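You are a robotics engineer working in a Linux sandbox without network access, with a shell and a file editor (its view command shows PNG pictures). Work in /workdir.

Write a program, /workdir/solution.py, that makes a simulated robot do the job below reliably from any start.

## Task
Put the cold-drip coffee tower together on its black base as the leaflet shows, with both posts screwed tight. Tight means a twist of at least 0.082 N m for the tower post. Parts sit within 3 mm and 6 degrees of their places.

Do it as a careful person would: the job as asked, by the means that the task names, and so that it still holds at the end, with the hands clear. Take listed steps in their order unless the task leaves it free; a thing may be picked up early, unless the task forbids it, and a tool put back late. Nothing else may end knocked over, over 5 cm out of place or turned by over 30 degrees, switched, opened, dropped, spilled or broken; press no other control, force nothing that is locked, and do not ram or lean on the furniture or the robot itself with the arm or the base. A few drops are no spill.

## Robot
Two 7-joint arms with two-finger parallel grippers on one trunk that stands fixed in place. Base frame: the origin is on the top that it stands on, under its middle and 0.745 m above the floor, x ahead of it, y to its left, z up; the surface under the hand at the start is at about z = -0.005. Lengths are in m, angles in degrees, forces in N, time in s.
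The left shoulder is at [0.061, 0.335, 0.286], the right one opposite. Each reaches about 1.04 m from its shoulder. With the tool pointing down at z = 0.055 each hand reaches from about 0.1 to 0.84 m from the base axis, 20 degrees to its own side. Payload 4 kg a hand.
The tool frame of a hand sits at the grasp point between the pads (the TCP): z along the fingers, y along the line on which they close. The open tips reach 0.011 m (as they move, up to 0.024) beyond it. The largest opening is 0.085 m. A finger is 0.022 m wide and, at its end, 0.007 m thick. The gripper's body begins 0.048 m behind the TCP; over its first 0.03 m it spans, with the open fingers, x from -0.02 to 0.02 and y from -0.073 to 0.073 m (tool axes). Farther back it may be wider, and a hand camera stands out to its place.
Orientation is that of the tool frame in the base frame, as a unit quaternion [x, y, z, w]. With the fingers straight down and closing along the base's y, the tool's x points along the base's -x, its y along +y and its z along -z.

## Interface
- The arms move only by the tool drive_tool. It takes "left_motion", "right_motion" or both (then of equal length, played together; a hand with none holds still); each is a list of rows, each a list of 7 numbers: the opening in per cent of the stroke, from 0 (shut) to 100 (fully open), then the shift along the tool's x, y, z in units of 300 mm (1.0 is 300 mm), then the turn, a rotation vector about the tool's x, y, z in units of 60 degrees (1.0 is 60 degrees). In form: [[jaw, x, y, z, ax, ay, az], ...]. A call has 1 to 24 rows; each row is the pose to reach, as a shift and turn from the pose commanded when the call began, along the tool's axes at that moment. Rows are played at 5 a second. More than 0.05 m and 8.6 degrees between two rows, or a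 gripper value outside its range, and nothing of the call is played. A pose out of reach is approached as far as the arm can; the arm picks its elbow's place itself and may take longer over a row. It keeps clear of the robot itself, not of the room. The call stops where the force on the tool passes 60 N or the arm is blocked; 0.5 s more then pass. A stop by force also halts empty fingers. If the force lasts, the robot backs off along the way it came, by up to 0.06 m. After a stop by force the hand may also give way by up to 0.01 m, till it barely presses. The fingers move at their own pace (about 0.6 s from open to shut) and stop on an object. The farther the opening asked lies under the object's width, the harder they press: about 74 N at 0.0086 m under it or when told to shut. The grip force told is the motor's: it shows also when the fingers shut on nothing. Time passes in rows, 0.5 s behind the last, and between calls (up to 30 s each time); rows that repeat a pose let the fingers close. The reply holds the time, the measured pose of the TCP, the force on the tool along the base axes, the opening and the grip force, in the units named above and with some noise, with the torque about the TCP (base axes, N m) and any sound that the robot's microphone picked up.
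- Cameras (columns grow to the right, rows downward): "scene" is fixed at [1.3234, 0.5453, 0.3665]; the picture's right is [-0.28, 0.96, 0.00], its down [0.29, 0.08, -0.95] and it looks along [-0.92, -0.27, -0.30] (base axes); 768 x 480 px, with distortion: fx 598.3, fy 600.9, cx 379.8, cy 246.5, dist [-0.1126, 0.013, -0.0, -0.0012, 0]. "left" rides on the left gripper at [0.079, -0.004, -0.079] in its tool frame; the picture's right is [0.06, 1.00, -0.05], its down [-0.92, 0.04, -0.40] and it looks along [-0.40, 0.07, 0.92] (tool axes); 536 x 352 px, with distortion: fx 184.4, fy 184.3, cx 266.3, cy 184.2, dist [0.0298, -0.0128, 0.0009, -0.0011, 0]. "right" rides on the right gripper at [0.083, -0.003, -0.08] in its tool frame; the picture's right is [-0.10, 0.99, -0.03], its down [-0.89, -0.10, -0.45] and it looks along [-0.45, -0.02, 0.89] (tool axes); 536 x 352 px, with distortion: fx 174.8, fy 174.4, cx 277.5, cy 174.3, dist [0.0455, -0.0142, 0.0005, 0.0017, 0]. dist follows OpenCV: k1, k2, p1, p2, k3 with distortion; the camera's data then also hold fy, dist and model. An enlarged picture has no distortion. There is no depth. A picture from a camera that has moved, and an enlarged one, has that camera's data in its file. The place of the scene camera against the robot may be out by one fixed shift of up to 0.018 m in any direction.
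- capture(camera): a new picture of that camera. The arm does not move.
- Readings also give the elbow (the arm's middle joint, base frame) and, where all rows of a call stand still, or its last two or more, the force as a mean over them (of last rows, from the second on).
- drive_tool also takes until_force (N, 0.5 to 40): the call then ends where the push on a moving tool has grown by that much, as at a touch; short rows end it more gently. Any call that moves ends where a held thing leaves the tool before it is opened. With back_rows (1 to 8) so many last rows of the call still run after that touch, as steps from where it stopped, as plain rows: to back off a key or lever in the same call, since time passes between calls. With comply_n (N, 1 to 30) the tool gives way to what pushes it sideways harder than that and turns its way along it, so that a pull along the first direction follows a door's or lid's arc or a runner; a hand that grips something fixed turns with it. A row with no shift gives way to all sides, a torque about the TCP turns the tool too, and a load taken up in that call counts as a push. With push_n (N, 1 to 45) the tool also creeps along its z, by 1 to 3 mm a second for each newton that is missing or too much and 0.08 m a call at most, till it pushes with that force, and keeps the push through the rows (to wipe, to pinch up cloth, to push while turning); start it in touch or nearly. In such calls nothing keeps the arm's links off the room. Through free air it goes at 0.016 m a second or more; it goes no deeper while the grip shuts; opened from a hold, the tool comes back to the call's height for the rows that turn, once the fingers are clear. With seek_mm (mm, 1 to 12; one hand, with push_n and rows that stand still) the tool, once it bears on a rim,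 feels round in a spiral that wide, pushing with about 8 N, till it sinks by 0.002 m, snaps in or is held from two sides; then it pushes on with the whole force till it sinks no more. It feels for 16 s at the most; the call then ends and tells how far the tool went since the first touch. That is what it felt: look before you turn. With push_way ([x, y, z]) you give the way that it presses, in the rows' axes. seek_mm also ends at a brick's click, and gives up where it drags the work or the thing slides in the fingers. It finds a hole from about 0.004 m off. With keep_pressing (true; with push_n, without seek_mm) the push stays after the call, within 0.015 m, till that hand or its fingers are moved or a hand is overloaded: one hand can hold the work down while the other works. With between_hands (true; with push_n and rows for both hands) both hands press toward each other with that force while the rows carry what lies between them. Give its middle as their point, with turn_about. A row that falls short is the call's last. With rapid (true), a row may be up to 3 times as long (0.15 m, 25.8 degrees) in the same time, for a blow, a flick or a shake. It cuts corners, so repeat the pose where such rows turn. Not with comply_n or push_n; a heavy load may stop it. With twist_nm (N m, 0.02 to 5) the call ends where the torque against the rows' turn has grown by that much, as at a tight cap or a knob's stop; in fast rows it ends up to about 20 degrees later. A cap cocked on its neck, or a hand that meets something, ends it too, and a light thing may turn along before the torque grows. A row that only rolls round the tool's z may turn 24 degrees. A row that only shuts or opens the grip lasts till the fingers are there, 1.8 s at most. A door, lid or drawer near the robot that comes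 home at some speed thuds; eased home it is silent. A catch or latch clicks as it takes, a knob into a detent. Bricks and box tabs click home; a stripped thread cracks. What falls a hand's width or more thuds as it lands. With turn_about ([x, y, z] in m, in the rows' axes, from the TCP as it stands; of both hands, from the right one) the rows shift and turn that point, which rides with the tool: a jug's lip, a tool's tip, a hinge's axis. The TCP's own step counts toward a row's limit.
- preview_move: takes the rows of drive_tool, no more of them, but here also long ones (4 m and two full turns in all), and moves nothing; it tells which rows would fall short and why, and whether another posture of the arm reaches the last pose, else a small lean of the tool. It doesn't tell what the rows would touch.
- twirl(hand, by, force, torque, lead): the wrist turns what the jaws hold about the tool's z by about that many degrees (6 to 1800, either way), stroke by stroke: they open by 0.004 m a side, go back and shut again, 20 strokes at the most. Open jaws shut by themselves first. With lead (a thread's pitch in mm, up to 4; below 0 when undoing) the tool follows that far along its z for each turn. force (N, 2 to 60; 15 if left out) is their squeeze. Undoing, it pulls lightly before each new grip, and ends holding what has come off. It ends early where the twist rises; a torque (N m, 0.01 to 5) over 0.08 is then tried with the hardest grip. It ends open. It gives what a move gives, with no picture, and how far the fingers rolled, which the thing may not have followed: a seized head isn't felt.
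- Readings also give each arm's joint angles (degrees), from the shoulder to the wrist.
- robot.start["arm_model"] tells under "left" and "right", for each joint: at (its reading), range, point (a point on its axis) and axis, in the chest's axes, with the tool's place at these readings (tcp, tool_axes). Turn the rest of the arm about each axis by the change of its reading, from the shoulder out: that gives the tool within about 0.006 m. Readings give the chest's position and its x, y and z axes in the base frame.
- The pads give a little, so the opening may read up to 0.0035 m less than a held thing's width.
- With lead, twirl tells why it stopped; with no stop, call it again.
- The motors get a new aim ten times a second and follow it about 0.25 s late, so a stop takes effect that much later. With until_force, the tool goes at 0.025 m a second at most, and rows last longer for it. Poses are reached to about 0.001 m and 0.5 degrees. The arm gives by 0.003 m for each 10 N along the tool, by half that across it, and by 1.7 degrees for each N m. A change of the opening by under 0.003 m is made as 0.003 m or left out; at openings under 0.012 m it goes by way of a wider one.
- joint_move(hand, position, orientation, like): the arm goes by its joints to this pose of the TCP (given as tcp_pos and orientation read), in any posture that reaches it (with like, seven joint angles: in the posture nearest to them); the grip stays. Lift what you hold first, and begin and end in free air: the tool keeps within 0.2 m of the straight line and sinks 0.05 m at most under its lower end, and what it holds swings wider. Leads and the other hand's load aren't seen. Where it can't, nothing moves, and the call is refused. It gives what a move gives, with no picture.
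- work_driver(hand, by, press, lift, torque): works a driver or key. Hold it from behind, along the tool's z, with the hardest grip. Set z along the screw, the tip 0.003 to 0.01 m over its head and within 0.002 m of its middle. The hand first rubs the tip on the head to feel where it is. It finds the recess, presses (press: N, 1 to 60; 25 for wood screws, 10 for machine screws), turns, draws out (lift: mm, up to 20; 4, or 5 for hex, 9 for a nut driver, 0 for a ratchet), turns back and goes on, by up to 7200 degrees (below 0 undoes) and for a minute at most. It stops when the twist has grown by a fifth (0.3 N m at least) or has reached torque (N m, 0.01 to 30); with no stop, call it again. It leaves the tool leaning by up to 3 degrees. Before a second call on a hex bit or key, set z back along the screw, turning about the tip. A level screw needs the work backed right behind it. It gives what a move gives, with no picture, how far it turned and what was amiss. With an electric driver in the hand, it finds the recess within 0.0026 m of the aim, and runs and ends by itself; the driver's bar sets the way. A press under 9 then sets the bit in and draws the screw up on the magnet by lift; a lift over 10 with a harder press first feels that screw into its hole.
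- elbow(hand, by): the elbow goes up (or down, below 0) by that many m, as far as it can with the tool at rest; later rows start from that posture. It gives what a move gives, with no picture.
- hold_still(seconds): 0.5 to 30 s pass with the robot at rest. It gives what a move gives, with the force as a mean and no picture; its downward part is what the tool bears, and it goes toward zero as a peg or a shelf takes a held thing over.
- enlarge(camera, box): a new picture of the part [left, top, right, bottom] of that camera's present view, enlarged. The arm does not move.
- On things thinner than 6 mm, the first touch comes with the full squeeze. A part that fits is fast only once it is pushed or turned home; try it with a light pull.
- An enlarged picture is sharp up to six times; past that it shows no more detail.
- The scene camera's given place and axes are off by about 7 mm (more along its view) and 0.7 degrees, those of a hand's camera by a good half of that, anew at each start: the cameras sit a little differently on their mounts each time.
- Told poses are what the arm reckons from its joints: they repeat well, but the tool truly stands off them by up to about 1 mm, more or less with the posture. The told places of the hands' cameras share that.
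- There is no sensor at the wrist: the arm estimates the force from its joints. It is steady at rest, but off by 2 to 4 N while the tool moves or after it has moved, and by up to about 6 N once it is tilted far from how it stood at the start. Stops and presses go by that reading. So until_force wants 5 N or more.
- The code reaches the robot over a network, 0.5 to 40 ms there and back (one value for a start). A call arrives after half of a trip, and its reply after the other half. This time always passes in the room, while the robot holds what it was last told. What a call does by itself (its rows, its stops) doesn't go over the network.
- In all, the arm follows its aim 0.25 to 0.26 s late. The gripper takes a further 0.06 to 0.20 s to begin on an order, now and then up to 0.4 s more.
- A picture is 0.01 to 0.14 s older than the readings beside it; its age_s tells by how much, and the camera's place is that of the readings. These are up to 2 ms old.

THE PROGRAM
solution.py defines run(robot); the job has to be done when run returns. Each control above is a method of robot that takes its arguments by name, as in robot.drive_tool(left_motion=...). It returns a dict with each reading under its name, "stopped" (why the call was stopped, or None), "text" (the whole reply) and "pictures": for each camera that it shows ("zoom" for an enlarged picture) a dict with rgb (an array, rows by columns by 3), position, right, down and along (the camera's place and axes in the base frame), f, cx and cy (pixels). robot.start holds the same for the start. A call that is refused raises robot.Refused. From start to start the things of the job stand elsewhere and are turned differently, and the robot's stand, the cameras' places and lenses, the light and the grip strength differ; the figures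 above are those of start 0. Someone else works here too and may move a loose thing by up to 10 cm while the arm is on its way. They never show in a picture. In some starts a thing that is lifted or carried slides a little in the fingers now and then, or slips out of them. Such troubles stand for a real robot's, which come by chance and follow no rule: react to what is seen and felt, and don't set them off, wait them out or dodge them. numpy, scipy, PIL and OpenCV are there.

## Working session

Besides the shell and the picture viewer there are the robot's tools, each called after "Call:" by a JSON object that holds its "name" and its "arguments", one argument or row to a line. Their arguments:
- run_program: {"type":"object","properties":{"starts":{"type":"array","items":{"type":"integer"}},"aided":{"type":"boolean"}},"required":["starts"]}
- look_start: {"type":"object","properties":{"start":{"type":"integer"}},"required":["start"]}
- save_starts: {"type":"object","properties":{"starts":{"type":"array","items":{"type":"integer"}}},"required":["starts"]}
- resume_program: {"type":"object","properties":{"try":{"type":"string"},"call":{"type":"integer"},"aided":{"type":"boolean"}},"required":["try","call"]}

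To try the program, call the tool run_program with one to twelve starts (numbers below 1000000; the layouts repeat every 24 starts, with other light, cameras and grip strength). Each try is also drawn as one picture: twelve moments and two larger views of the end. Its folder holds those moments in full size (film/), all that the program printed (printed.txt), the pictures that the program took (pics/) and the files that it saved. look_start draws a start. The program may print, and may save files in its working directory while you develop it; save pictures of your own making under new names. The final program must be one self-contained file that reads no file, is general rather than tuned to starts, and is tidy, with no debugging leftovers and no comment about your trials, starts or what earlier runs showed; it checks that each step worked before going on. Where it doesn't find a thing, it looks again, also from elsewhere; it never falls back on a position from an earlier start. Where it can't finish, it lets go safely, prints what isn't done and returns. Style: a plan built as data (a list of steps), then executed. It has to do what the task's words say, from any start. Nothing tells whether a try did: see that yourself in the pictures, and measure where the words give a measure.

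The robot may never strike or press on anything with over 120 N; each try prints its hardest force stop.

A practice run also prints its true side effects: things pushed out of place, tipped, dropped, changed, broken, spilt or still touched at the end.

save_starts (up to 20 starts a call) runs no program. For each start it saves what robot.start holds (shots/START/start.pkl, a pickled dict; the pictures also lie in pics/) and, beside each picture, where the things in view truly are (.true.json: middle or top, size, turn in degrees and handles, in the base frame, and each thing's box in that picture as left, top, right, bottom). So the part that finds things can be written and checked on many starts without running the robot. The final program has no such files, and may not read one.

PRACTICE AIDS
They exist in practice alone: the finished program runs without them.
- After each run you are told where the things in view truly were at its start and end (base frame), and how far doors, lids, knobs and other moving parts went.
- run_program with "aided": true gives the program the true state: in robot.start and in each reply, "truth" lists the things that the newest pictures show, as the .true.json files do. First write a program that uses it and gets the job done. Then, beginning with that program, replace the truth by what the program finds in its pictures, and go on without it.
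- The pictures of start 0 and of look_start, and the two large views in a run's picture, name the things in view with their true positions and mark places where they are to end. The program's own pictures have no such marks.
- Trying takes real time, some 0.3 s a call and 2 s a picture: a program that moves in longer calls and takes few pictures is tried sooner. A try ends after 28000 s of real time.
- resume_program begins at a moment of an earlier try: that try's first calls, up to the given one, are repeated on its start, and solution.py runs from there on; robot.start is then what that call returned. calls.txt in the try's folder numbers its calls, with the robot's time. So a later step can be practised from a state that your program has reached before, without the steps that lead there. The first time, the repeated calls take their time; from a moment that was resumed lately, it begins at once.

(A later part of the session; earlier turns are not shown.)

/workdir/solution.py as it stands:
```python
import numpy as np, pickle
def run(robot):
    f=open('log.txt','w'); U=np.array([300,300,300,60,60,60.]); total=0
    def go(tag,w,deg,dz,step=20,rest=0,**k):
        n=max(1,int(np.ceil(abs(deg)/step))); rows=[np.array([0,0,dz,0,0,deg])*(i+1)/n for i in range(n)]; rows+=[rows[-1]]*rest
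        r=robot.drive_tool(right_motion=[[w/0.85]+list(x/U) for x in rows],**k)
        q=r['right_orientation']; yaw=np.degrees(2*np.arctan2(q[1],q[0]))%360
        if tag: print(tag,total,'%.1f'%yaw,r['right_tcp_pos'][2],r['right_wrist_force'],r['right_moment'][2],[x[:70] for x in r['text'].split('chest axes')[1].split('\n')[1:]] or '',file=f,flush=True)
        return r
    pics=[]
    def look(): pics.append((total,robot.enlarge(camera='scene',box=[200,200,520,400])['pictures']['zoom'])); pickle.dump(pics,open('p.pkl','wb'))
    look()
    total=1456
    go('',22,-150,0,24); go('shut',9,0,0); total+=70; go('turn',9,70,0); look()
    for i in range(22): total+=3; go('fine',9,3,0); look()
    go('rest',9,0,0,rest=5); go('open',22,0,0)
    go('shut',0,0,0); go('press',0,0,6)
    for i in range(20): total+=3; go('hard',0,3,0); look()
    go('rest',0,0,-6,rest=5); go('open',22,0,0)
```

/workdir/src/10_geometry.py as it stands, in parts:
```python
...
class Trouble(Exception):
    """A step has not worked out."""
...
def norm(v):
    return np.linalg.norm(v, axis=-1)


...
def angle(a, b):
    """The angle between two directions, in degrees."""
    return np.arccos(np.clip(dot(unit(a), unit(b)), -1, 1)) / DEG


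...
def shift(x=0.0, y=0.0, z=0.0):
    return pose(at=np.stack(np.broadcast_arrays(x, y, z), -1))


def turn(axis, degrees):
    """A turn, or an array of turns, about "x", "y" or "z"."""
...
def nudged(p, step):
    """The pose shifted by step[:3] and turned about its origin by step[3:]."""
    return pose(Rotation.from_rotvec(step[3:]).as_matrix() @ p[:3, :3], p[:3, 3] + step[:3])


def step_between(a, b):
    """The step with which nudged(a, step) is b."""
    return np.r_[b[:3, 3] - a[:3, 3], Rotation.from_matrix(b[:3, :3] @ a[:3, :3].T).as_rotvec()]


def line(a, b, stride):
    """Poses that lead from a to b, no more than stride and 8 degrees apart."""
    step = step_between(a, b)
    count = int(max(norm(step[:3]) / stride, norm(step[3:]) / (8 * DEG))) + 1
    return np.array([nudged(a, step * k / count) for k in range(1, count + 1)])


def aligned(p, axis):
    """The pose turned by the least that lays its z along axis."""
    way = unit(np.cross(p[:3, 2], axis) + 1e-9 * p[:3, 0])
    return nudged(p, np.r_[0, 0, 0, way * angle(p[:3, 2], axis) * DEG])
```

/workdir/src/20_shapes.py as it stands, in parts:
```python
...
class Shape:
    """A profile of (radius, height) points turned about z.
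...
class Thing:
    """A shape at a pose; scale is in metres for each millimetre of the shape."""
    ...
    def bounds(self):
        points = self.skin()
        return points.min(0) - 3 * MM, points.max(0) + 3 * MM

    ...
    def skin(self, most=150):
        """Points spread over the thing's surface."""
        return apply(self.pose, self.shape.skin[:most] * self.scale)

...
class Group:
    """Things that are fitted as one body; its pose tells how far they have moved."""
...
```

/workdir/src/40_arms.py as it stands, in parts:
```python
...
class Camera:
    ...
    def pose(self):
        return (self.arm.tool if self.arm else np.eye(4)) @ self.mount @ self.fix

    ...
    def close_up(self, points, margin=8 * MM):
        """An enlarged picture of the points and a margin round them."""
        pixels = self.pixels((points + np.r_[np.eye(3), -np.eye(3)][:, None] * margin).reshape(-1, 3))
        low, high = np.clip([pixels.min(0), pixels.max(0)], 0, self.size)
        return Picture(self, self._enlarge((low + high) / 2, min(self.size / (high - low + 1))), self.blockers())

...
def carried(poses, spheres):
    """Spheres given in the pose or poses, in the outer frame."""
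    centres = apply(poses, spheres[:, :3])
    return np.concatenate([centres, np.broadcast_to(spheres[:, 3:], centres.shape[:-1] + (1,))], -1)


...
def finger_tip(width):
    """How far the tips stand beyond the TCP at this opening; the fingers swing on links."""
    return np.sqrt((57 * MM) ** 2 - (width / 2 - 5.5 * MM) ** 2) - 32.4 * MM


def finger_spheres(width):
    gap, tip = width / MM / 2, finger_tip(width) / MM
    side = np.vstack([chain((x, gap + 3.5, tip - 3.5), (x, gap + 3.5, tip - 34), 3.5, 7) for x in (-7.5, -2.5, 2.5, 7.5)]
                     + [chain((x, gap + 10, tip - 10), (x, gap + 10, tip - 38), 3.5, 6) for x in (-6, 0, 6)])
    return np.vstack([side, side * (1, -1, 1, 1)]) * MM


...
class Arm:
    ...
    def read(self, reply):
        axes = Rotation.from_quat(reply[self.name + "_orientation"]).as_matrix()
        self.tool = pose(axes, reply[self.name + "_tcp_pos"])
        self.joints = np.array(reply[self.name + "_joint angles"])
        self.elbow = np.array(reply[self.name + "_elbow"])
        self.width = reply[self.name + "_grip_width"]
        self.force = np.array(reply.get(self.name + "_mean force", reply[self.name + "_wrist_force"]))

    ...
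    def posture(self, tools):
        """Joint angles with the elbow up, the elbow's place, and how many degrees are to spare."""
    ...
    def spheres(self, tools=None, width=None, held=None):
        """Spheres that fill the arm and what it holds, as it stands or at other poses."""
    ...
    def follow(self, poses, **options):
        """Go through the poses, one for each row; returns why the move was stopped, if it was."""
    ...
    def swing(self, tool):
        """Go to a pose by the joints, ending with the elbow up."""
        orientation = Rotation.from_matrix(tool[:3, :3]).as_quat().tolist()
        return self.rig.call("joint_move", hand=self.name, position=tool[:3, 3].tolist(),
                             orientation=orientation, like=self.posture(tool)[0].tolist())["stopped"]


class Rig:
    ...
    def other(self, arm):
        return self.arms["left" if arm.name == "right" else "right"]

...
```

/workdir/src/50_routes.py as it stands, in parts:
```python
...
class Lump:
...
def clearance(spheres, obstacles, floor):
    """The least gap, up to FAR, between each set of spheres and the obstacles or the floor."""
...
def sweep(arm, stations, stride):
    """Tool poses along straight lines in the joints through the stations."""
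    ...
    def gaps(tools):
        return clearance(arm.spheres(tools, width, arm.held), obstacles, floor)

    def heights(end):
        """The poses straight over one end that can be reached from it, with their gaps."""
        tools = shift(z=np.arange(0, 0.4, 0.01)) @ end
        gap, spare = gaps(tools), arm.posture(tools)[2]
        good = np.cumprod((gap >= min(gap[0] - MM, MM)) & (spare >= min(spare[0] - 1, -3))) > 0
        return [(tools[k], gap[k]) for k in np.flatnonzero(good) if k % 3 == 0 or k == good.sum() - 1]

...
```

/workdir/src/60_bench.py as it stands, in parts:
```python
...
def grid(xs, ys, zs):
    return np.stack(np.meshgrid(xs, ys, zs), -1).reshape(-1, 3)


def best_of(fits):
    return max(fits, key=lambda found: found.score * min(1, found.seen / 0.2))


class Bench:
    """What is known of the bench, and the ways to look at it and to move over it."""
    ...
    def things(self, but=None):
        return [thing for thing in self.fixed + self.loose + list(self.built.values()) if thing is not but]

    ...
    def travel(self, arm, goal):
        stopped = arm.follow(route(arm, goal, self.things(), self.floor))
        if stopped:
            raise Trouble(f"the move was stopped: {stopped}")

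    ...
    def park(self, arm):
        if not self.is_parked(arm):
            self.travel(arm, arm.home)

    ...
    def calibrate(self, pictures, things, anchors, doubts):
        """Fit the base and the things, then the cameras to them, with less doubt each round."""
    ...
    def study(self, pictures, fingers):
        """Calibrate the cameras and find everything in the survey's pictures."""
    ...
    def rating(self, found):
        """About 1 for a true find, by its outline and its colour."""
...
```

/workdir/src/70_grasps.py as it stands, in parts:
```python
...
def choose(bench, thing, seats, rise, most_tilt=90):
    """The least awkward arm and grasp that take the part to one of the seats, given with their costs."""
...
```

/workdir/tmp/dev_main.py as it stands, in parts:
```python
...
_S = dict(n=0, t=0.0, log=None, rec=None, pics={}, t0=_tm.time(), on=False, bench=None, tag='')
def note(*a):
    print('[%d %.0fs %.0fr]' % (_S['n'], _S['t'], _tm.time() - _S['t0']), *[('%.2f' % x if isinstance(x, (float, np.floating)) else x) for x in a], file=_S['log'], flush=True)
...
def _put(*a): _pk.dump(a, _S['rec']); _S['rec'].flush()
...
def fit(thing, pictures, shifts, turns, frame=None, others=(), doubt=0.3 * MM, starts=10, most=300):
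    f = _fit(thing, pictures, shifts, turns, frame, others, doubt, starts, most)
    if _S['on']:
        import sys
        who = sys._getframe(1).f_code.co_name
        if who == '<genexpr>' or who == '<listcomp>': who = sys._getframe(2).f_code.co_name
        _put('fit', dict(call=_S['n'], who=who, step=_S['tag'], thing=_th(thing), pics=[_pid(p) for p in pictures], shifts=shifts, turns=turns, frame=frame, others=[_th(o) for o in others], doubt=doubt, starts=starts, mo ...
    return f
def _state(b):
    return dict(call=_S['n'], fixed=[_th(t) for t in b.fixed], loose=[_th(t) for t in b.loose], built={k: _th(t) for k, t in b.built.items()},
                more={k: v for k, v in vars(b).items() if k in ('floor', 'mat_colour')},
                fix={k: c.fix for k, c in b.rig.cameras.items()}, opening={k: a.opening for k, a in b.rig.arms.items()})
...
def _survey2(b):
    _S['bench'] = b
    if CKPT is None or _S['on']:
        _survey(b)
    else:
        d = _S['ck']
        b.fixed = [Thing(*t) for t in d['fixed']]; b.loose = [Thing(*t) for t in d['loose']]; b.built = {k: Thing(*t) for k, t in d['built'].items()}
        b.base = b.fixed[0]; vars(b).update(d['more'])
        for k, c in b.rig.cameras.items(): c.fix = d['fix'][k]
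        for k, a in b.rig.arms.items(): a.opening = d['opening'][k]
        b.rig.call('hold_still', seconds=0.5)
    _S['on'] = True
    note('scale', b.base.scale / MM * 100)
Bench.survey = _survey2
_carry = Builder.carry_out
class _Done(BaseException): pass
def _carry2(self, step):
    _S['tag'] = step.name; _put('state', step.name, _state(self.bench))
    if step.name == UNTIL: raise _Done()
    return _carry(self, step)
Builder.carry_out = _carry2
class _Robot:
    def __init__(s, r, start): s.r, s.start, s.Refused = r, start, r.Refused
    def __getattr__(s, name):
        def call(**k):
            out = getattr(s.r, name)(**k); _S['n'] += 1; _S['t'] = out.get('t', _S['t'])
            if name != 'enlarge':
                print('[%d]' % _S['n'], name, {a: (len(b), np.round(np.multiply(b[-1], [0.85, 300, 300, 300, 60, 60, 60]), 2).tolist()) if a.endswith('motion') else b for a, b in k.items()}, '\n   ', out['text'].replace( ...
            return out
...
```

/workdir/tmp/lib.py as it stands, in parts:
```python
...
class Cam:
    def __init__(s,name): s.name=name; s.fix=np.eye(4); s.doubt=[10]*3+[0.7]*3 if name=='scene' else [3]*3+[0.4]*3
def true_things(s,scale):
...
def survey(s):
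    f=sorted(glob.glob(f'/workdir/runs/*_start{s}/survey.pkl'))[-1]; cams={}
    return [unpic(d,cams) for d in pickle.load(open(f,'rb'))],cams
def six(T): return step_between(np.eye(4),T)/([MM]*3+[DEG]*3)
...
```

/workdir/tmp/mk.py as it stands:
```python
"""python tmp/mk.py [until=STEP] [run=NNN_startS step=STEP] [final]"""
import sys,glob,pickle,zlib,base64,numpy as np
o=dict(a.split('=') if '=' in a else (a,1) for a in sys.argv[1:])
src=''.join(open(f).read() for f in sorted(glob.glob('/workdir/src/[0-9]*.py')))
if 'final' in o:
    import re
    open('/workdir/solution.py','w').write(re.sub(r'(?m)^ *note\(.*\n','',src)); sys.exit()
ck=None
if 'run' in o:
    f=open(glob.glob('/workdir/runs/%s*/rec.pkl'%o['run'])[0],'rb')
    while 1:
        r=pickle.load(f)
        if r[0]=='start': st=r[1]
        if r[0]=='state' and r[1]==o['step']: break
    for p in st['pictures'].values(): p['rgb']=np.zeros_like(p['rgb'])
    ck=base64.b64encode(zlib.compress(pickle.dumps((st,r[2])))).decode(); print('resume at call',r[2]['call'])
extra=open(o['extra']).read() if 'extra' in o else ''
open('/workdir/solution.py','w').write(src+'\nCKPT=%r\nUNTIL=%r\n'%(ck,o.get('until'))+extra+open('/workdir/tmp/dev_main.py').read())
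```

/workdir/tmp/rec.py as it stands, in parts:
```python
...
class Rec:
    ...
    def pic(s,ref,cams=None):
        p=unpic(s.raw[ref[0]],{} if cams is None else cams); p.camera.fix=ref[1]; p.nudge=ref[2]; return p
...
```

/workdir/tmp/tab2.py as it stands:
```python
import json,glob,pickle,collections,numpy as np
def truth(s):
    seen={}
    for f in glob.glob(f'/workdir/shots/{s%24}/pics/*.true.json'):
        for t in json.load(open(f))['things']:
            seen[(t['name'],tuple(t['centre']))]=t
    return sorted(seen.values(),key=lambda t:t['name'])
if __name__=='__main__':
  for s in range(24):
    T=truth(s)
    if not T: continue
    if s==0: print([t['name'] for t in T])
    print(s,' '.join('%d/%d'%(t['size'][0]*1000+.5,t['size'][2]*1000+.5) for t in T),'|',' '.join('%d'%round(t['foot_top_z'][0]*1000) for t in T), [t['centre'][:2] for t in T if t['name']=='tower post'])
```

View /workdir/tmp/a.png

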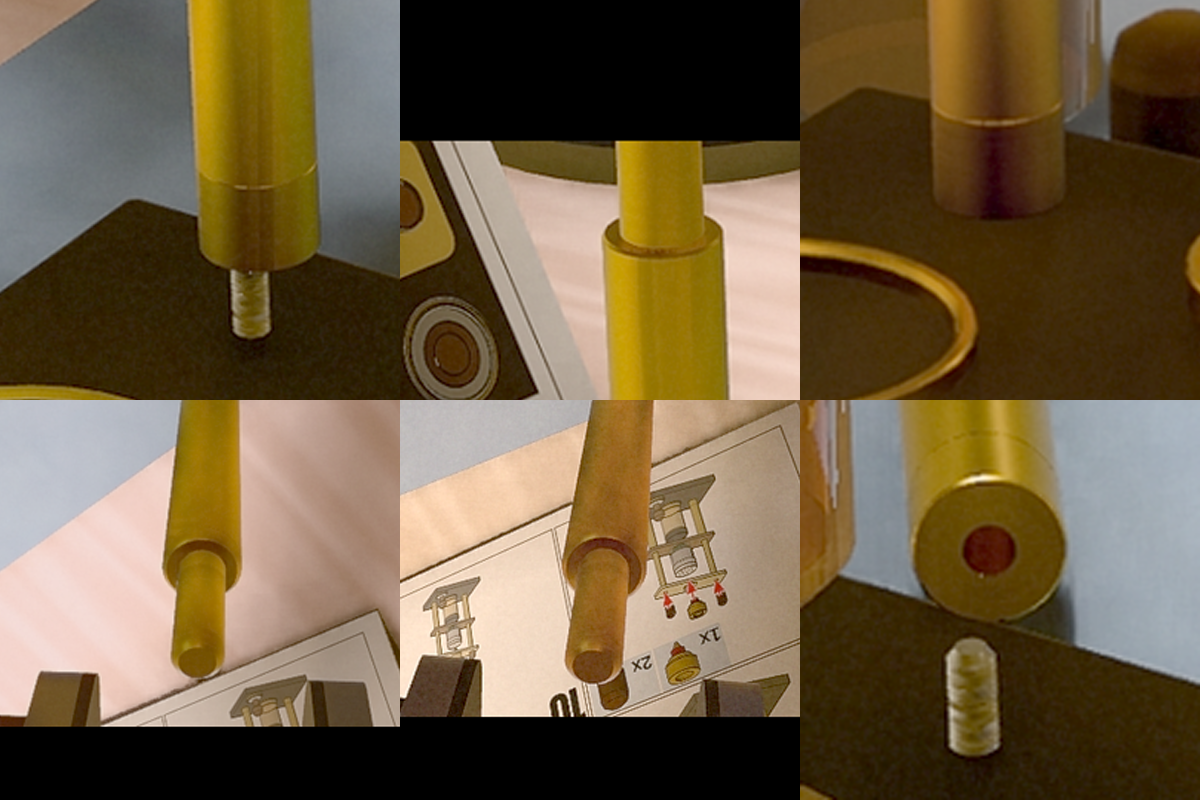

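```bash
cd /workdir && cat > tmp/ed.py <<'E'
def sub(path,*pairs):
    p='/workdir/src/'+path if not path.startswith('/') else path
    import glob
    p=glob.glob(p+'*')[0]; s=open(p).read()
    for a,b in zip(pairs[::2],pairs[1::2]):
        if isinstance(a,tuple):
            assert s.count(a[0])==1,(a[0],s.count(a[0])); i=s.index(a[0]); j=s.index(a[1],i+len(a[0])) if a[1] else len(s); s=s[:i]+b+s[j:]
        else:
            assert s.count(a)==1,(a,s.count(a)); s=s.replace(a,b)
    open(p,'w').write(s)
E
cd tmp && python - <<'E'
from ed import sub
sub('25',('    "post": Shape(','    "cork pad"'),'''    "post": Shape([(0, 0), (9.6, 0), (9.6, 115), (6.65, 115), (6.65, 230), (3.9, 230), (3.9, 254.4),
                   (2.6, 256), (0, 256)], marks=[(9.7, 13)]),
''')
sub('40','''        self.opening = min(self.width, STROKE)
        self.held = None
''','''        self.aim, self.opening, self.held = self.tool, min(self.width, STROKE), None
''',
'UPPER_ARM, FOREARM, HAND =','''LEAST_MOVE = np.r_[[1.1 * MM] * 3, [0.55 * DEG] * 3]
UPPER_ARM, FOREARM, HAND =''',
('    def follow(','    def swing('),'''    def follow(self, poses, **options):
        """Go through the poses, one for each row; returns why the move was stopped, if it was.

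        Rows count from the commanded pose, which is not told; aim is an estimate of it.
        """
        jaw = float(np.clip(100 * self.opening / STROKE, 0, 100))
        units = np.r_[[0.3] * 3, [60 * DEG] * 3]
        for batch in np.array_split(poses, (len(poses) + 21) // 22):
            rows = [[jaw] + (step_between(np.eye(4), inv(self.aim) @ p) / units).tolist() for p in batch]
            stopped = self.rig.call("drive_tool", **{self.name + "_motion": rows}, **options)["stopped"]
            lag = np.clip(0.6 * step_between(self.tool, batch[-1]), -LEAST_MOVE / 3, LEAST_MOVE / 3)
            self.aim = self.tool if stopped else nudged(self.tool, lag)
            if stopped:
                return stopped

    def drive(self, target, stride=30 * MM, **options):
        """Go straight to a pose."""
        return self.follow(line(self.aim, target, stride), **options)

    def move(self, target, stride=30 * MM, **options):
        """Go straight to a pose through what should be free air."""
        stopped = self.drive(target, stride, **options)
        if stopped:
            raise Trouble(f"the move was {stopped}")

    def settle(self, target, point, tolerance, twist):
        """Bring a point of the tool frame over where the target has it, and the heading within twist.

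        The arm leaves out very short moves, so it steps aside and comes back.
        """
        self.move(target, 10 * MM)
        for tries in range(20):
            off = step_between(self.tool @ shift(*point), target @ shift(*point))
            excess = np.abs(off) / (tolerance, tolerance, MM, 0.5 * DEG, 0.5 * DEG, twist * DEG)
            if excess.max() < 1 + tries / 12:
                break
            worst = excess == excess.max()
            goal = nudged(self.tool, off * worst)
            aside = nudged(goal, 2.2 * LEAST_MOVE * np.sign(off) * worst)
            self.follow([aside, aside, goal])
        note("   settled", tries, np.round(off / ([MM] * 3 + [DEG] * 3), 2))

    def grip(self, opening):
        self.opening = opening
        self.follow([self.aim])

''',
('        return self.rig.call("joint_move"','\n\nclass Rig'),'''        self.rig.call("joint_move", hand=self.name, position=tool[:3, 3].tolist(),
                      orientation=orientation, like=self.posture(tool)[0].tolist())
        self.aim = self.tool

    def twirl(self, **options):
        """Turn what the fingers hold; returns how far they rolled and why they stopped, if they did."""
        reply = self.rig.call("twirl", hand=self.name, **options)
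        self.aim, self.opening = self.tool, self.width
        return reply["fingers rolled"], reply["stopped"]
''')
sub('50','def route(arm, goal, obstacles, floor):\n    """Rows of tool poses that lead up, across and down to the goal, clear of everything."""',
'def route(arm, goal, obstacles, floor, cruise):\n    """Rows of tool poses that lead up, across (over the cruise level, if possible) and down to the goal."""',
'''    def gaps(tools):
        return clearance(arm.spheres(tools, width, arm.held), obstacles, floor)
''','''    def gaps(tools, level):
        return clearance(arm.spheres(tools, width, arm.held), obstacles, level)
''',
('    def heights(end):','    raise Trouble("there is no'),'''    def heights(end, level, margin):
        """The poses straight over one end that can be reached from it and have that margin."""
        tools = shift(z=np.arange(0, 0.4, 0.01)) @ end
        gap, spare = gaps(tools, floor), arm.posture(tools)[2]
        tools = tools[np.cumprod((gap >= min(gap[0] - MM, MM)) & (spare >= min(spare[0] - 1, -3))) > 0]
        tools = np.concatenate([tools[:-1:3], tools[-1:]])
        return tools[gaps(tools, level) > margin]

    detours = np.random.default_rng(0).normal(size=(25, 7)) * (16, 10, 0, 22, 15, 18, 35)
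    detours[0] = 0
    for level, margin in ((cruise, 20 * MM), (floor, 20 * MM), (floor, 9 * MM)):
        options = []
        for a, b in itertools.product(heights(arm.tool, level, margin), heights(goal, level, margin)):
            first, last = arm.posture(a)[0], arm.posture(b)[0]
            options += [(a[2, 3] + b[2, 3] + 0.004 * norm(detour), a, b, [first, (first + last) / 2 + detour, last])
                        for detour in detours]
        for _, a, b, stations in sorted(options, key=lambda option: option[0])[:900]:
            tools = sweep(arm, stations, 14 * MM)
            spare = arm.posture(tools)[2]
            if spare.min() >= min(spare[0], spare[-1], 0) - 1 and gaps(tools[::4], level).min() > margin \\
                    and gaps(tools, level).min() > margin:
                return [np.concatenate([line(arm.aim, a, 30 * MM), sweep(arm, stations, 40 * MM)]),
                        line(b, goal, 25 * MM)]
''')
sub('60',('    def travel(','    def is_parked'),'''    def travel(self, arm, goal):
        """Go to a pose, passing over the loose parts, since any of them may have been moved."""
        cruise = max([self.floor] + [thing.bounds[1][2] for thing in self.loose if thing.kind != "post" or not arm.held])
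        for leg in route(arm, goal, self.things(), self.floor, cruise):
            stopped = arm.follow(leg)
            if stopped:
                raise Trouble(f"the move was {stopped}")

''',
'''        self.calibrate(pictures, [], anchors, (5, 2.5))
''','''        self.calibrate([picture for picture in pictures if picture.camera.arm], [], anchors, (5, 2.5))
        for picture in pictures:
            if not picture.camera.arm:
                self.line_up(picture)
        self.calibrate(pictures, [], anchors, [2.5])
''',
'    def anchor(self, picture):','''    def line_up(self, picture):
        """Shift a fixed camera across its view until it has the base in its place."""
        frame = pose(picture.pose[:3, :3], self.base.middle)
        starts = grid(np.arange(-32, 33, 8), np.arange(-32, 33, 8), 0) * MM @ frame[:3, :3].T
        found = best_of(fit(Group([self.base], shift(*start)), [picture], (3, 3, 6), (0.3, 0.3, 0.5), frame, starts=4)
                        for start in starts)
        note("line up", found.score, np.round(step_between(frame, found.thing.pose @ frame) / ([MM] * 3 + [DEG] * 3), 2))
        picture.camera.fix = inv(picture.told) @ inv(found.thing.pose) @ picture.pose

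    def follow_tower(self, arm):
        """Measure the base anew, for it is loose; what is built goes with it."""
        tower = [self.base] + list(self.built.values())
        pictures = [camera.close_up(self.base.skin(), 25 * MM) for camera in (arm.camera, self.rig.cameras["scene"])]
        others = self.near(self.base) + ([arm.load] if arm.held else [])
        found = best_of(fit(Group([self.base]), pictures, (off, off, 0), (0, 0, 0.7 * off), None, others, 0.7 * MM, 20, 600)
                        for off in (1, 5))
        note("  tower", found.score, found.seen, np.round(step_between(self.base.pose, found.thing.pose @ self.base.pose) / ([MM] * 3 + [DEG] * 3), 2))
        if found.score < 0.42:
            raise Trouble("the base is not where it was")
        for thing in tower:
            thing.pose = found.thing.pose @ thing.pose

    def anchor(self, picture):''')
sub('27',('# A part of this kind',None),'''# The builder's action on a part, whose place is (x, y, z) on the base and is found by the
# guides.  On its way down it passes rims at these heights, and may be let go so far short.
Step = namedtuple("Step", "action name kind x y z guides rims short", defaults=[(0,)])
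POSTS = ("first post", "second post")
PLAN = [
    Step("put", "first post", "post", -POST_X, POST_Y, 5, ["base"], [9.3]),
    Step("tighten", "first post", "post", -POST_X, POST_Y, 0, ["base"], [0]),
    Step("put", "second post", "post", POST_X, POST_Y, 5, ["base"], [9.3]),
    Step("tighten", "second post", "post", POST_X, POST_Y, 0, ["base"], [0]),
    Step("put", "cork pad", "cork pad", 0, POST_Y, 0, ["base"], [4]),
    Step("put", "tamper", "tamper", TAMPER_X, TAMPER_Y, 0, ["base"], [5]),
    Step("put", "carafe", "carafe", 0, POST_Y, 14, ["base", "cork pad"], [0]),
    Step("put", "funnel", "funnel", 0, POST_Y, 74, ["carafe"], [8]),
    Step("put", "dark shelf", "dark shelf", 0, POST_Y, 115, POSTS, [141, 115], (0, 4, 8, 16, 32)),
    Step("put", "cup", "cup", 0, POST_Y, 107.7, ["dark shelf"], [15.3]),
    Step("put", "basket", "basket", 0, POST_Y, 133.7, ["cup"], [40]),
    Step("put", "spreader", "spreader", 0, POST_Y, 177.7, ["basket"], [8]),
    Step("put", "pale shelf", "pale shelf", 0, POST_Y, 230, POSTS, [26]),
    Step("put", "valve", "valve", 0, POST_Y, 208.5, ["pale shelf"], [29.5, 8.5]),
    Step("put", "first knob", "knob", -POST_X, POST_Y, 238, ["first post", "pale shelf"], [18]),
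    Step("put", "second knob", "knob", POST_X, POST_Y, 238, ["second post", "pale shelf"], [18]),
    Step("put", "flask", "flask", 0, POST_Y, 241.5, ["valve"], [17]),
    Step("put", "lid", "lid", 0, POST_Y, 318.5, ["flask"], [8]),
]


''')
sub('60','[step.kind for step in PLAN]','[step.kind for step in PLAN if step.action == "put"]')
E
cd ..; cat > src/80_build.py <<'E'
# ---------------------------------------------------------------- building

TOUCH, SQUEEZE = 6.0, 4 * MM
TORQUE, PITCH = 0.15, 1.25
# Where a part that has caught on a rim is tried next, in millimetres.
TRIES = [(0, 0), (0, 0), (0.5, 0), (-0.5, 0), (0, 0.5), (0, -0.5), (0.8, 0.8), (-0.8, -0.8), (0.8, -0.8), (-0.8, 0.8)]


class Builder:
    """Carries out the steps of the plan."""

    def __init__(self, bench):
        self.bench, self.rig = bench, bench.rig

    def seat(self, step):
        """The part as the plan wants it."""
        base = self.bench.base
        return Thing(step.kind, base.pose @ shift(*np.multiply((step.x, step.y, step.z), base.scale)), base.scale)

    def sight(self, arm, thing):
        """Measure a part from the hand that is about to take it."""
        picture = arm.camera.close_up(thing.skin())
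        lean = 0.1 if angle(thing.axis, UP) < 0.3 else 1.5
        found = fit(thing, [picture], (2, 2, 0.5), (lean, lean, 0 if thing.shape.round else 1),
                    others=self.bench.near(thing), doubt=0.05 * MM)
        note("  sight", found.score, found.seen, self.bench.rating(found), np.round((found.thing.middle - thing.middle) / MM, 1))
        if found.score < 0.35:
            raise Trouble("it is not where it was")
        thing.pose = found.thing.pose

    def over(self, arm, tool, thing):
        """The tool's pose raised until the fingers clear the thing."""
        tips = carried(tool, finger_spheres(arm.opening))[:, 2].min()
        return shift(z=max(0, thing.bounds[1][2] + 18 * MM - tips)) @ tool

    def reach(self, arm, thing, hold, opening):
        """Bring the open fingers round a part; hold is the tool's pose in its frame."""
        self.bench.park(self.rig.other(arm))
        arm.opening = opening
        self.bench.travel(arm, self.over(arm, thing.pose @ hold, thing))
        self.sight(arm, thing)
        arm.move(shift(z=-8 * MM) @ self.over(arm, thing.pose @ hold, thing))
        arm.move(thing.pose @ hold, 5 * MM, until_force=8)
        self.sight(arm, thing)
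        arm.settle(thing.pose @ hold, (0, 0, 0), 0.4 * MM, 0.5)

    def pick(self, thing, choice):
        arm, width = choice.arm, choice.grasp.width
        thing.pose = thing.pose @ choice.spin
        self.reach(arm, thing, choice.grasp.pose, choice.opening)
        arm.grip(width - SQUEEZE * (1 if thing.shape.round else 2))
        note("  grip", arm.width / MM, width / MM)
        if abs(arm.width - width + MM) > 2.2 * MM:
            raise Trouble("the fingers have not closed on it")
        self.bench.loose.remove(thing)
        arm.held = thing.at(inv(arm.tool) @ thing.pose)
        arm.move(shift(z=55 * MM) @ arm.tool, 10 * MM)

    def views(self, arm, step, part, height):
        """Pictures of a part at its seat, each set right by the guides at that height over it.

        Also returns the drift: how the hand's camera sees the guides moved.
        """
        bench, seat = self.bench, self.seat(step)
        guides = [bench.built.get(name, bench.base) for name in step.guides]
        rim = shift(z=height) @ seat.pose
        low = part.shape.skin[:150, 2]
        points = np.vstack([part.skin()[low < 120], seat.at(rim).skin()[low < 20]])
        others = [other for other in bench.near(part) + [part] if other not in guides]
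        pictures, drifts = [], []
        for camera in (arm.camera, self.rig.cameras["scene"]):
            picture = camera.close_up(points, 14 * MM)
            if camera.arm:
                slack = (1.5, 1.5, 0.8), (0.1, 0.1, 0.3), rim
            else:
                slack = (1.5, 1.5, 0), (0, 0, 0), pose(picture.pose[:3, :3], rim[:3, 3])
            found = fit(Group(guides), [picture], *slack, others, 0.05 * MM, most=900)
            note("  anchor", camera.name, found.score, found.seen, np.round(step_between(rim, found.thing.pose @ rim) / ([MM] * 3 + [DEG] * 3), 2))
            if found.score > 0.33:
                picture.nudge = inv(picture.pose) @ inv(found.thing.pose) @ picture.pose
                pictures.append(picture)
                drifts.append(found.thing.pose)
            elif camera.arm:
                raise Trouble("its seat is not to be seen")
        return pictures, drifts[0]

    def weigh_up(self, arm, pictures, tool):
        """Measure how the part lies in the fingers; tool is the hand's pose as the pictures have it."""
        load = arm.held.at(tool @ arm.held.pose)
        lean, twist = min(1, 50 / load.shape.extent), 0 if load.shape.round else 0.4
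        frame = aligned(tool @ shift(z=finger_tip(arm.width) - 8 * MM), -load.axis)
        firm, slid = (fit(load, pictures, (0.8 * k, 0.7, 0.6 * k), (0.3, lean * k, twist), frame,
                          self.bench.near(load), 0.05 * MM, 10 * k, 900) for k in (1, 5))
        found = slid if slid.score > firm.score + 0.04 else firm
        held = found.thing.at(inv(tool) @ found.thing.pose)
        note("  held", firm.score, slid.score, found.seen, np.round(step_between(arm.held.pose, held.pose) / ([MM] * 3 + [DEG] * 3), 2))
        if found.score < 0.33:
            raise Trouble("it is not in the fingers as it was")
        arm.held = held

    def measure(self, arm, step, rim):
        """Measure the held part against its seat; returns the seat as this arm has to aim for it."""
        pictures, drift = self.views(arm, step, arm.load, rim)
        self.weigh_up(arm, pictures, inv(drift) @ arm.tool)
        seat = self.seat(step).pose
        guide = self.bench.built.get(step.guides[0])
        if guide and guide.kind != "post":
            seat = shift(*(guide.middle - seat[:3, 3])[:2]) @ seat
        return drift @ seat

    def tool_for(self, arm, seat, height):
        """The pose, turned the least from the present one, that holds the part so high over the seat."""
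        load = arm.load.pose
        if arm.held.shape.round:
            lean = max(angle(load[:3, 2], seat[:3, 2]), 1e-6)
            axes = aligned(load, seat[:3, 2] + (load[:3, 2] - seat[:3, 2]) * min(1, 0.4 / lean))
        else:
            axes = seat @ turn("z", 0 if load[:3, 0] @ seat[:3, 0] > 0 else 180)
        return pose(axes[:3, :3], seat[:3, 3] + height * UP) @ inv(arm.held.pose)

    def lower(self, arm, seat, height, stride=1.1 * MM, force=TOUCH):
        """Go down until the part is at that height over the seat or touches; returns by how much it is short."""
        stopped = arm.drive(shift(z=seat[2, 3] + height - arm.load.pose[2, 3]) @ arm.tool, stride, until_force=force)
        note("  lower", height / MM, np.round((arm.load.pose[:3, 3] - seat[:3, 3]) / MM, 2), bool(stopped), arm.force)
        return arm.load.pose[2, 3] - seat[2, 3] - height

    def pass_rim(self, arm, step, seat, rim):
        """Get the part past a rim, lifting and measuring it again wherever it catches."""
        depth = min(rim + MM, 7 * MM)
        for x, y in np.multiply(TRIES, MM):
            target = self.tool_for(arm, seat, rim + 2.2 * MM) @ shift(x, y)
            arm.settle(target, arm.held.pose[:3, 3], 0.15 * MM, 1 if arm.held.shape.round else 0.12)
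            if self.lower(arm, seat, rim - depth) < max(depth - 3 * MM, 2.5 * MM):
                return seat
            arm.move(shift(z=5 * MM) @ arm.tool)
            seat = self.measure(arm, step, rim)
        raise Trouble("it catches on its way down")

    def place(self, step, choice):
        bench, arm, seat = self.bench, choice.arm, self.seat(step).pose
        rims, short = np.multiply(step.rims, arm.held.scale), choice.seat[2, 3] - seat[2, 3]
        near = rims[0] + 18 * MM
        top = max(thing.bounds[1][2] for thing in [bench.base, *bench.built.values()]) - seat[2, 3]
        clear = near if step.kind == "post" else max(near, top + 10 * MM)
        aside = shift(y=0 if arm.held.extent < 0.07 else arm.held.shape.girth * arm.held.scale + 10 * MM)
        bench.travel(arm, shift(z=clear - short) @ choice.seat @ choice.grasp.pose @ aside)
        bench.follow_tower(arm)
        if clear > near + 10 * MM:
            self.weigh_up(arm, [arm.camera.close_up(arm.load.skin())], arm.tool)
            target = self.tool_for(arm, self.seat(step).pose, near)
            gap = clearance(arm.spheres(shift(z=short - near) @ target), bench.things(), bench.floor)
            note("  gap", gap / MM)
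            if gap < 0:
                raise Trouble("the hand would touch the tower")
            arm.move(shift(z=clear - near) @ target)
            arm.move(target, 5 * MM, until_force=10)
        seat = self.measure(arm, step, rims[0])
        for rim in rims:
            seat = self.pass_rim(arm, step, seat, rim)
        if rims[-1] > 12 * MM:
            self.lower(arm, seat, short + 3 * MM, 3.3 * MM, 10)
        self.lower(arm, seat, short or -2 * MM)
        if arm.load.pose[2, 3] - seat[2, 3] > short + 2 * MM:
            raise Trouble("it does not go down on its seat")
        part, arm.held = self.seat(step), None
        bench.built[step.name] = part
        arm.grip(choice.grasp.width + LET_GO)
        self.inspect(arm, step)

    def inspect(self, arm, step):
        """Draw the hand back and see how the part sits."""
        part = self.bench.built[step.name]
        arm.move(self.over(arm, arm.tool, part), 10 * MM)
        self.bench.follow_tower(arm)
        pictures, _ = self.views(arm, step, part, 0)
        found = fit(part, pictures, (1.2, 1.2, 1.2), (1, 1, 0 if part.shape.round else 0.5), part.pose,
                    self.bench.near(part), 0.1 * MM, most=900)
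        note("  sits", found.score, found.seen, np.round(step_between(self.seat(step).pose, found.thing.pose) / ([MM] * 3 + [DEG] * 3), 2))
        if step.kind != "post":
            part.pose = shift(*(found.thing.middle - part.middle)[:2]) @ part.pose

    def put(self, step):
        bench, seat = self.bench, self.seat(step)
        seats = [(shift(z=short * MM) @ seat.pose, short / 8) for short in step.short]
        choices = [(choose(bench, thing, seats, step.rims[0] * thing.scale + 0.03), thing)
                   for thing in bench.loose if thing.kind == step.kind]
        choices = [item for item in choices if item[0]]
        if not choices:
            raise Trouble("there is no way to take it")
        choice, thing = min(choices, key=lambda item: item[0].cost)
        note(step.name, choice.arm.name, choice.grasp.tilt, choice.grasp.pose[0, 3] / MM, choice.cost)
        self.pick(thing, choice)
        self.place(step, choice)

    def tighten(self, step):
        bench = self.bench
        post = bench.built[step.name]
        choice = choose(bench, post, [(post.pose, 0)], 0.06, 0)
        if not choice:
            raise Trouble("no hand can reach it from above")
        arm = choice.arm
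        note("tighten", arm.name)
        self.reach(arm, post, choice.spin @ choice.grasp.pose, choice.opening)
        for _ in range(5):
            rolled, stopped = arm.twirl(by=900, force=20, torque=TORQUE, lead=PITCH)
            note("  twirl", rolled, stopped)
            if stopped:
                break
        post.pose = self.seat(step).pose
        arm.grip(choice.opening)
        self.inspect(arm, step)

    def carry_out(self, step):
        getattr(self, step.action)(step)


E
cat > src/90_run.py <<'E'
def run(robot):
    bench = Bench(Rig(robot))
    bench.survey()
    builder = Builder(bench)
    for step in PLAN:
        builder.carry_out(step)
    for arm in bench.rig.arms.values():
        bench.park(arm)
E
cd tmp; python - <<'E'
from ed import sub
sub('/workdir/tmp/dev_main.py',('def _carry2','Builder.carry_out = _carry2'),'''def _carry2(self, step):
    tag = step.name if step.action == 'put' else 'tighten ' + step.name
    if CKPT is not None and not _S['tag'] and tag != _S['ck']['step']: return
    _S['tag'] = tag; _put('state', tag, dict(_state(self.bench), step=tag))
    if tag == UNTIL: raise _Done()
    return _carry(self, step)
''',"        b.rig.call('hold_still', seconds=0.5)\n","        b.rig.call('hold_still', seconds=0.5)\n        for a in b.rig.arms.values(): a.aim = a.tool\n")
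sub('/workdir/tmp/lib.py',"s.name=name; s.fix","s.name=name; s.arm=name!='scene'; s.fix")
E
cat > restudy.py <<'E'
from rec import *
import lib
class RR:
    class Refused(Exception): pass
    def __init__(s,st): s.start=st
def restudy(run):
    R=Rec(run); cams={}; pics=[R.pic(r,cams) for r in R.survey[0]]; F=[R.pic(r,cams) for r in R.survey[1]]
    B=Bench(Rig(RR(R.start))); B.base=Thing(*R.survey[2]); t0=time.time(); L=[]; lib.note=lambda *a:L.append(a)
    B.study(pics,F)
    print(run,'%.0fs'%(time.time()-t0),'scale %.4f'%(B.base.scale/MM),len(B.loose),['%s %.2f'%a[1:3] if a[0]=='found' else a for a in L if a[0]!='found' or a[2]<0.83 or not a[3]])
    for k,c in cams.items(): print('  ',k,six(c.fix),['%.2f'%fit(B.base,[p],(0,0,0),(0,0,0),others=B.near(B.base)).score for p in pics if p.camera is c])
    return B,pics
if __name__=='__main__':
    for r in sys.argv[1:]: restudy(r)
E
(python restudy.py 010_start18 & python restudy.py 010_start3; wait); python - <<'E'
import pickle,sys
sys.path.insert(0,'/workdir/tmp')
E
cd ..; python tmp/mk.py
```

```text
010_start3 45s scale 1.0027 16 [('line up', np.float64(0.6233995146567901), array([ 0.57, -4.32, -5.95,  0.03, -0.25,  0.14]))]
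   scene [ 2.86  2.   -1.2   0.3   0.07  0.24] ['0.61']
   left [ 2.82  2.71 -4.54  0.09  0.14  0.13] ['0.73', '0.80', '0.76', '0.73']
   right [-3.17 -3.7  -0.11 -0.1  -0.08 -0.05] ['0.72', '0.83', '0.85', '0.69']
010_start18 50s scale 0.9257 16 [('line up', np.float64(0.6321997236132377), array([ 1.72,  7.61, -2.18,  0.4 ,  0.06, -0.06])), 'knob 0.81', 'spreader 1.03']
   scene [-4.55 -9.06 -0.87 -0.44 -0.18  0.03] ['0.62']
   left [ 0.49 -1.47  3.89  0.01 -0.04  0.14] ['0.73', '0.82', '0.83', '0.75']
   right [ 2.54 -3.92  5.01 -0.08  0.43 -0.1 ] ['0.73', '0.86', '0.83', '0.79']
```

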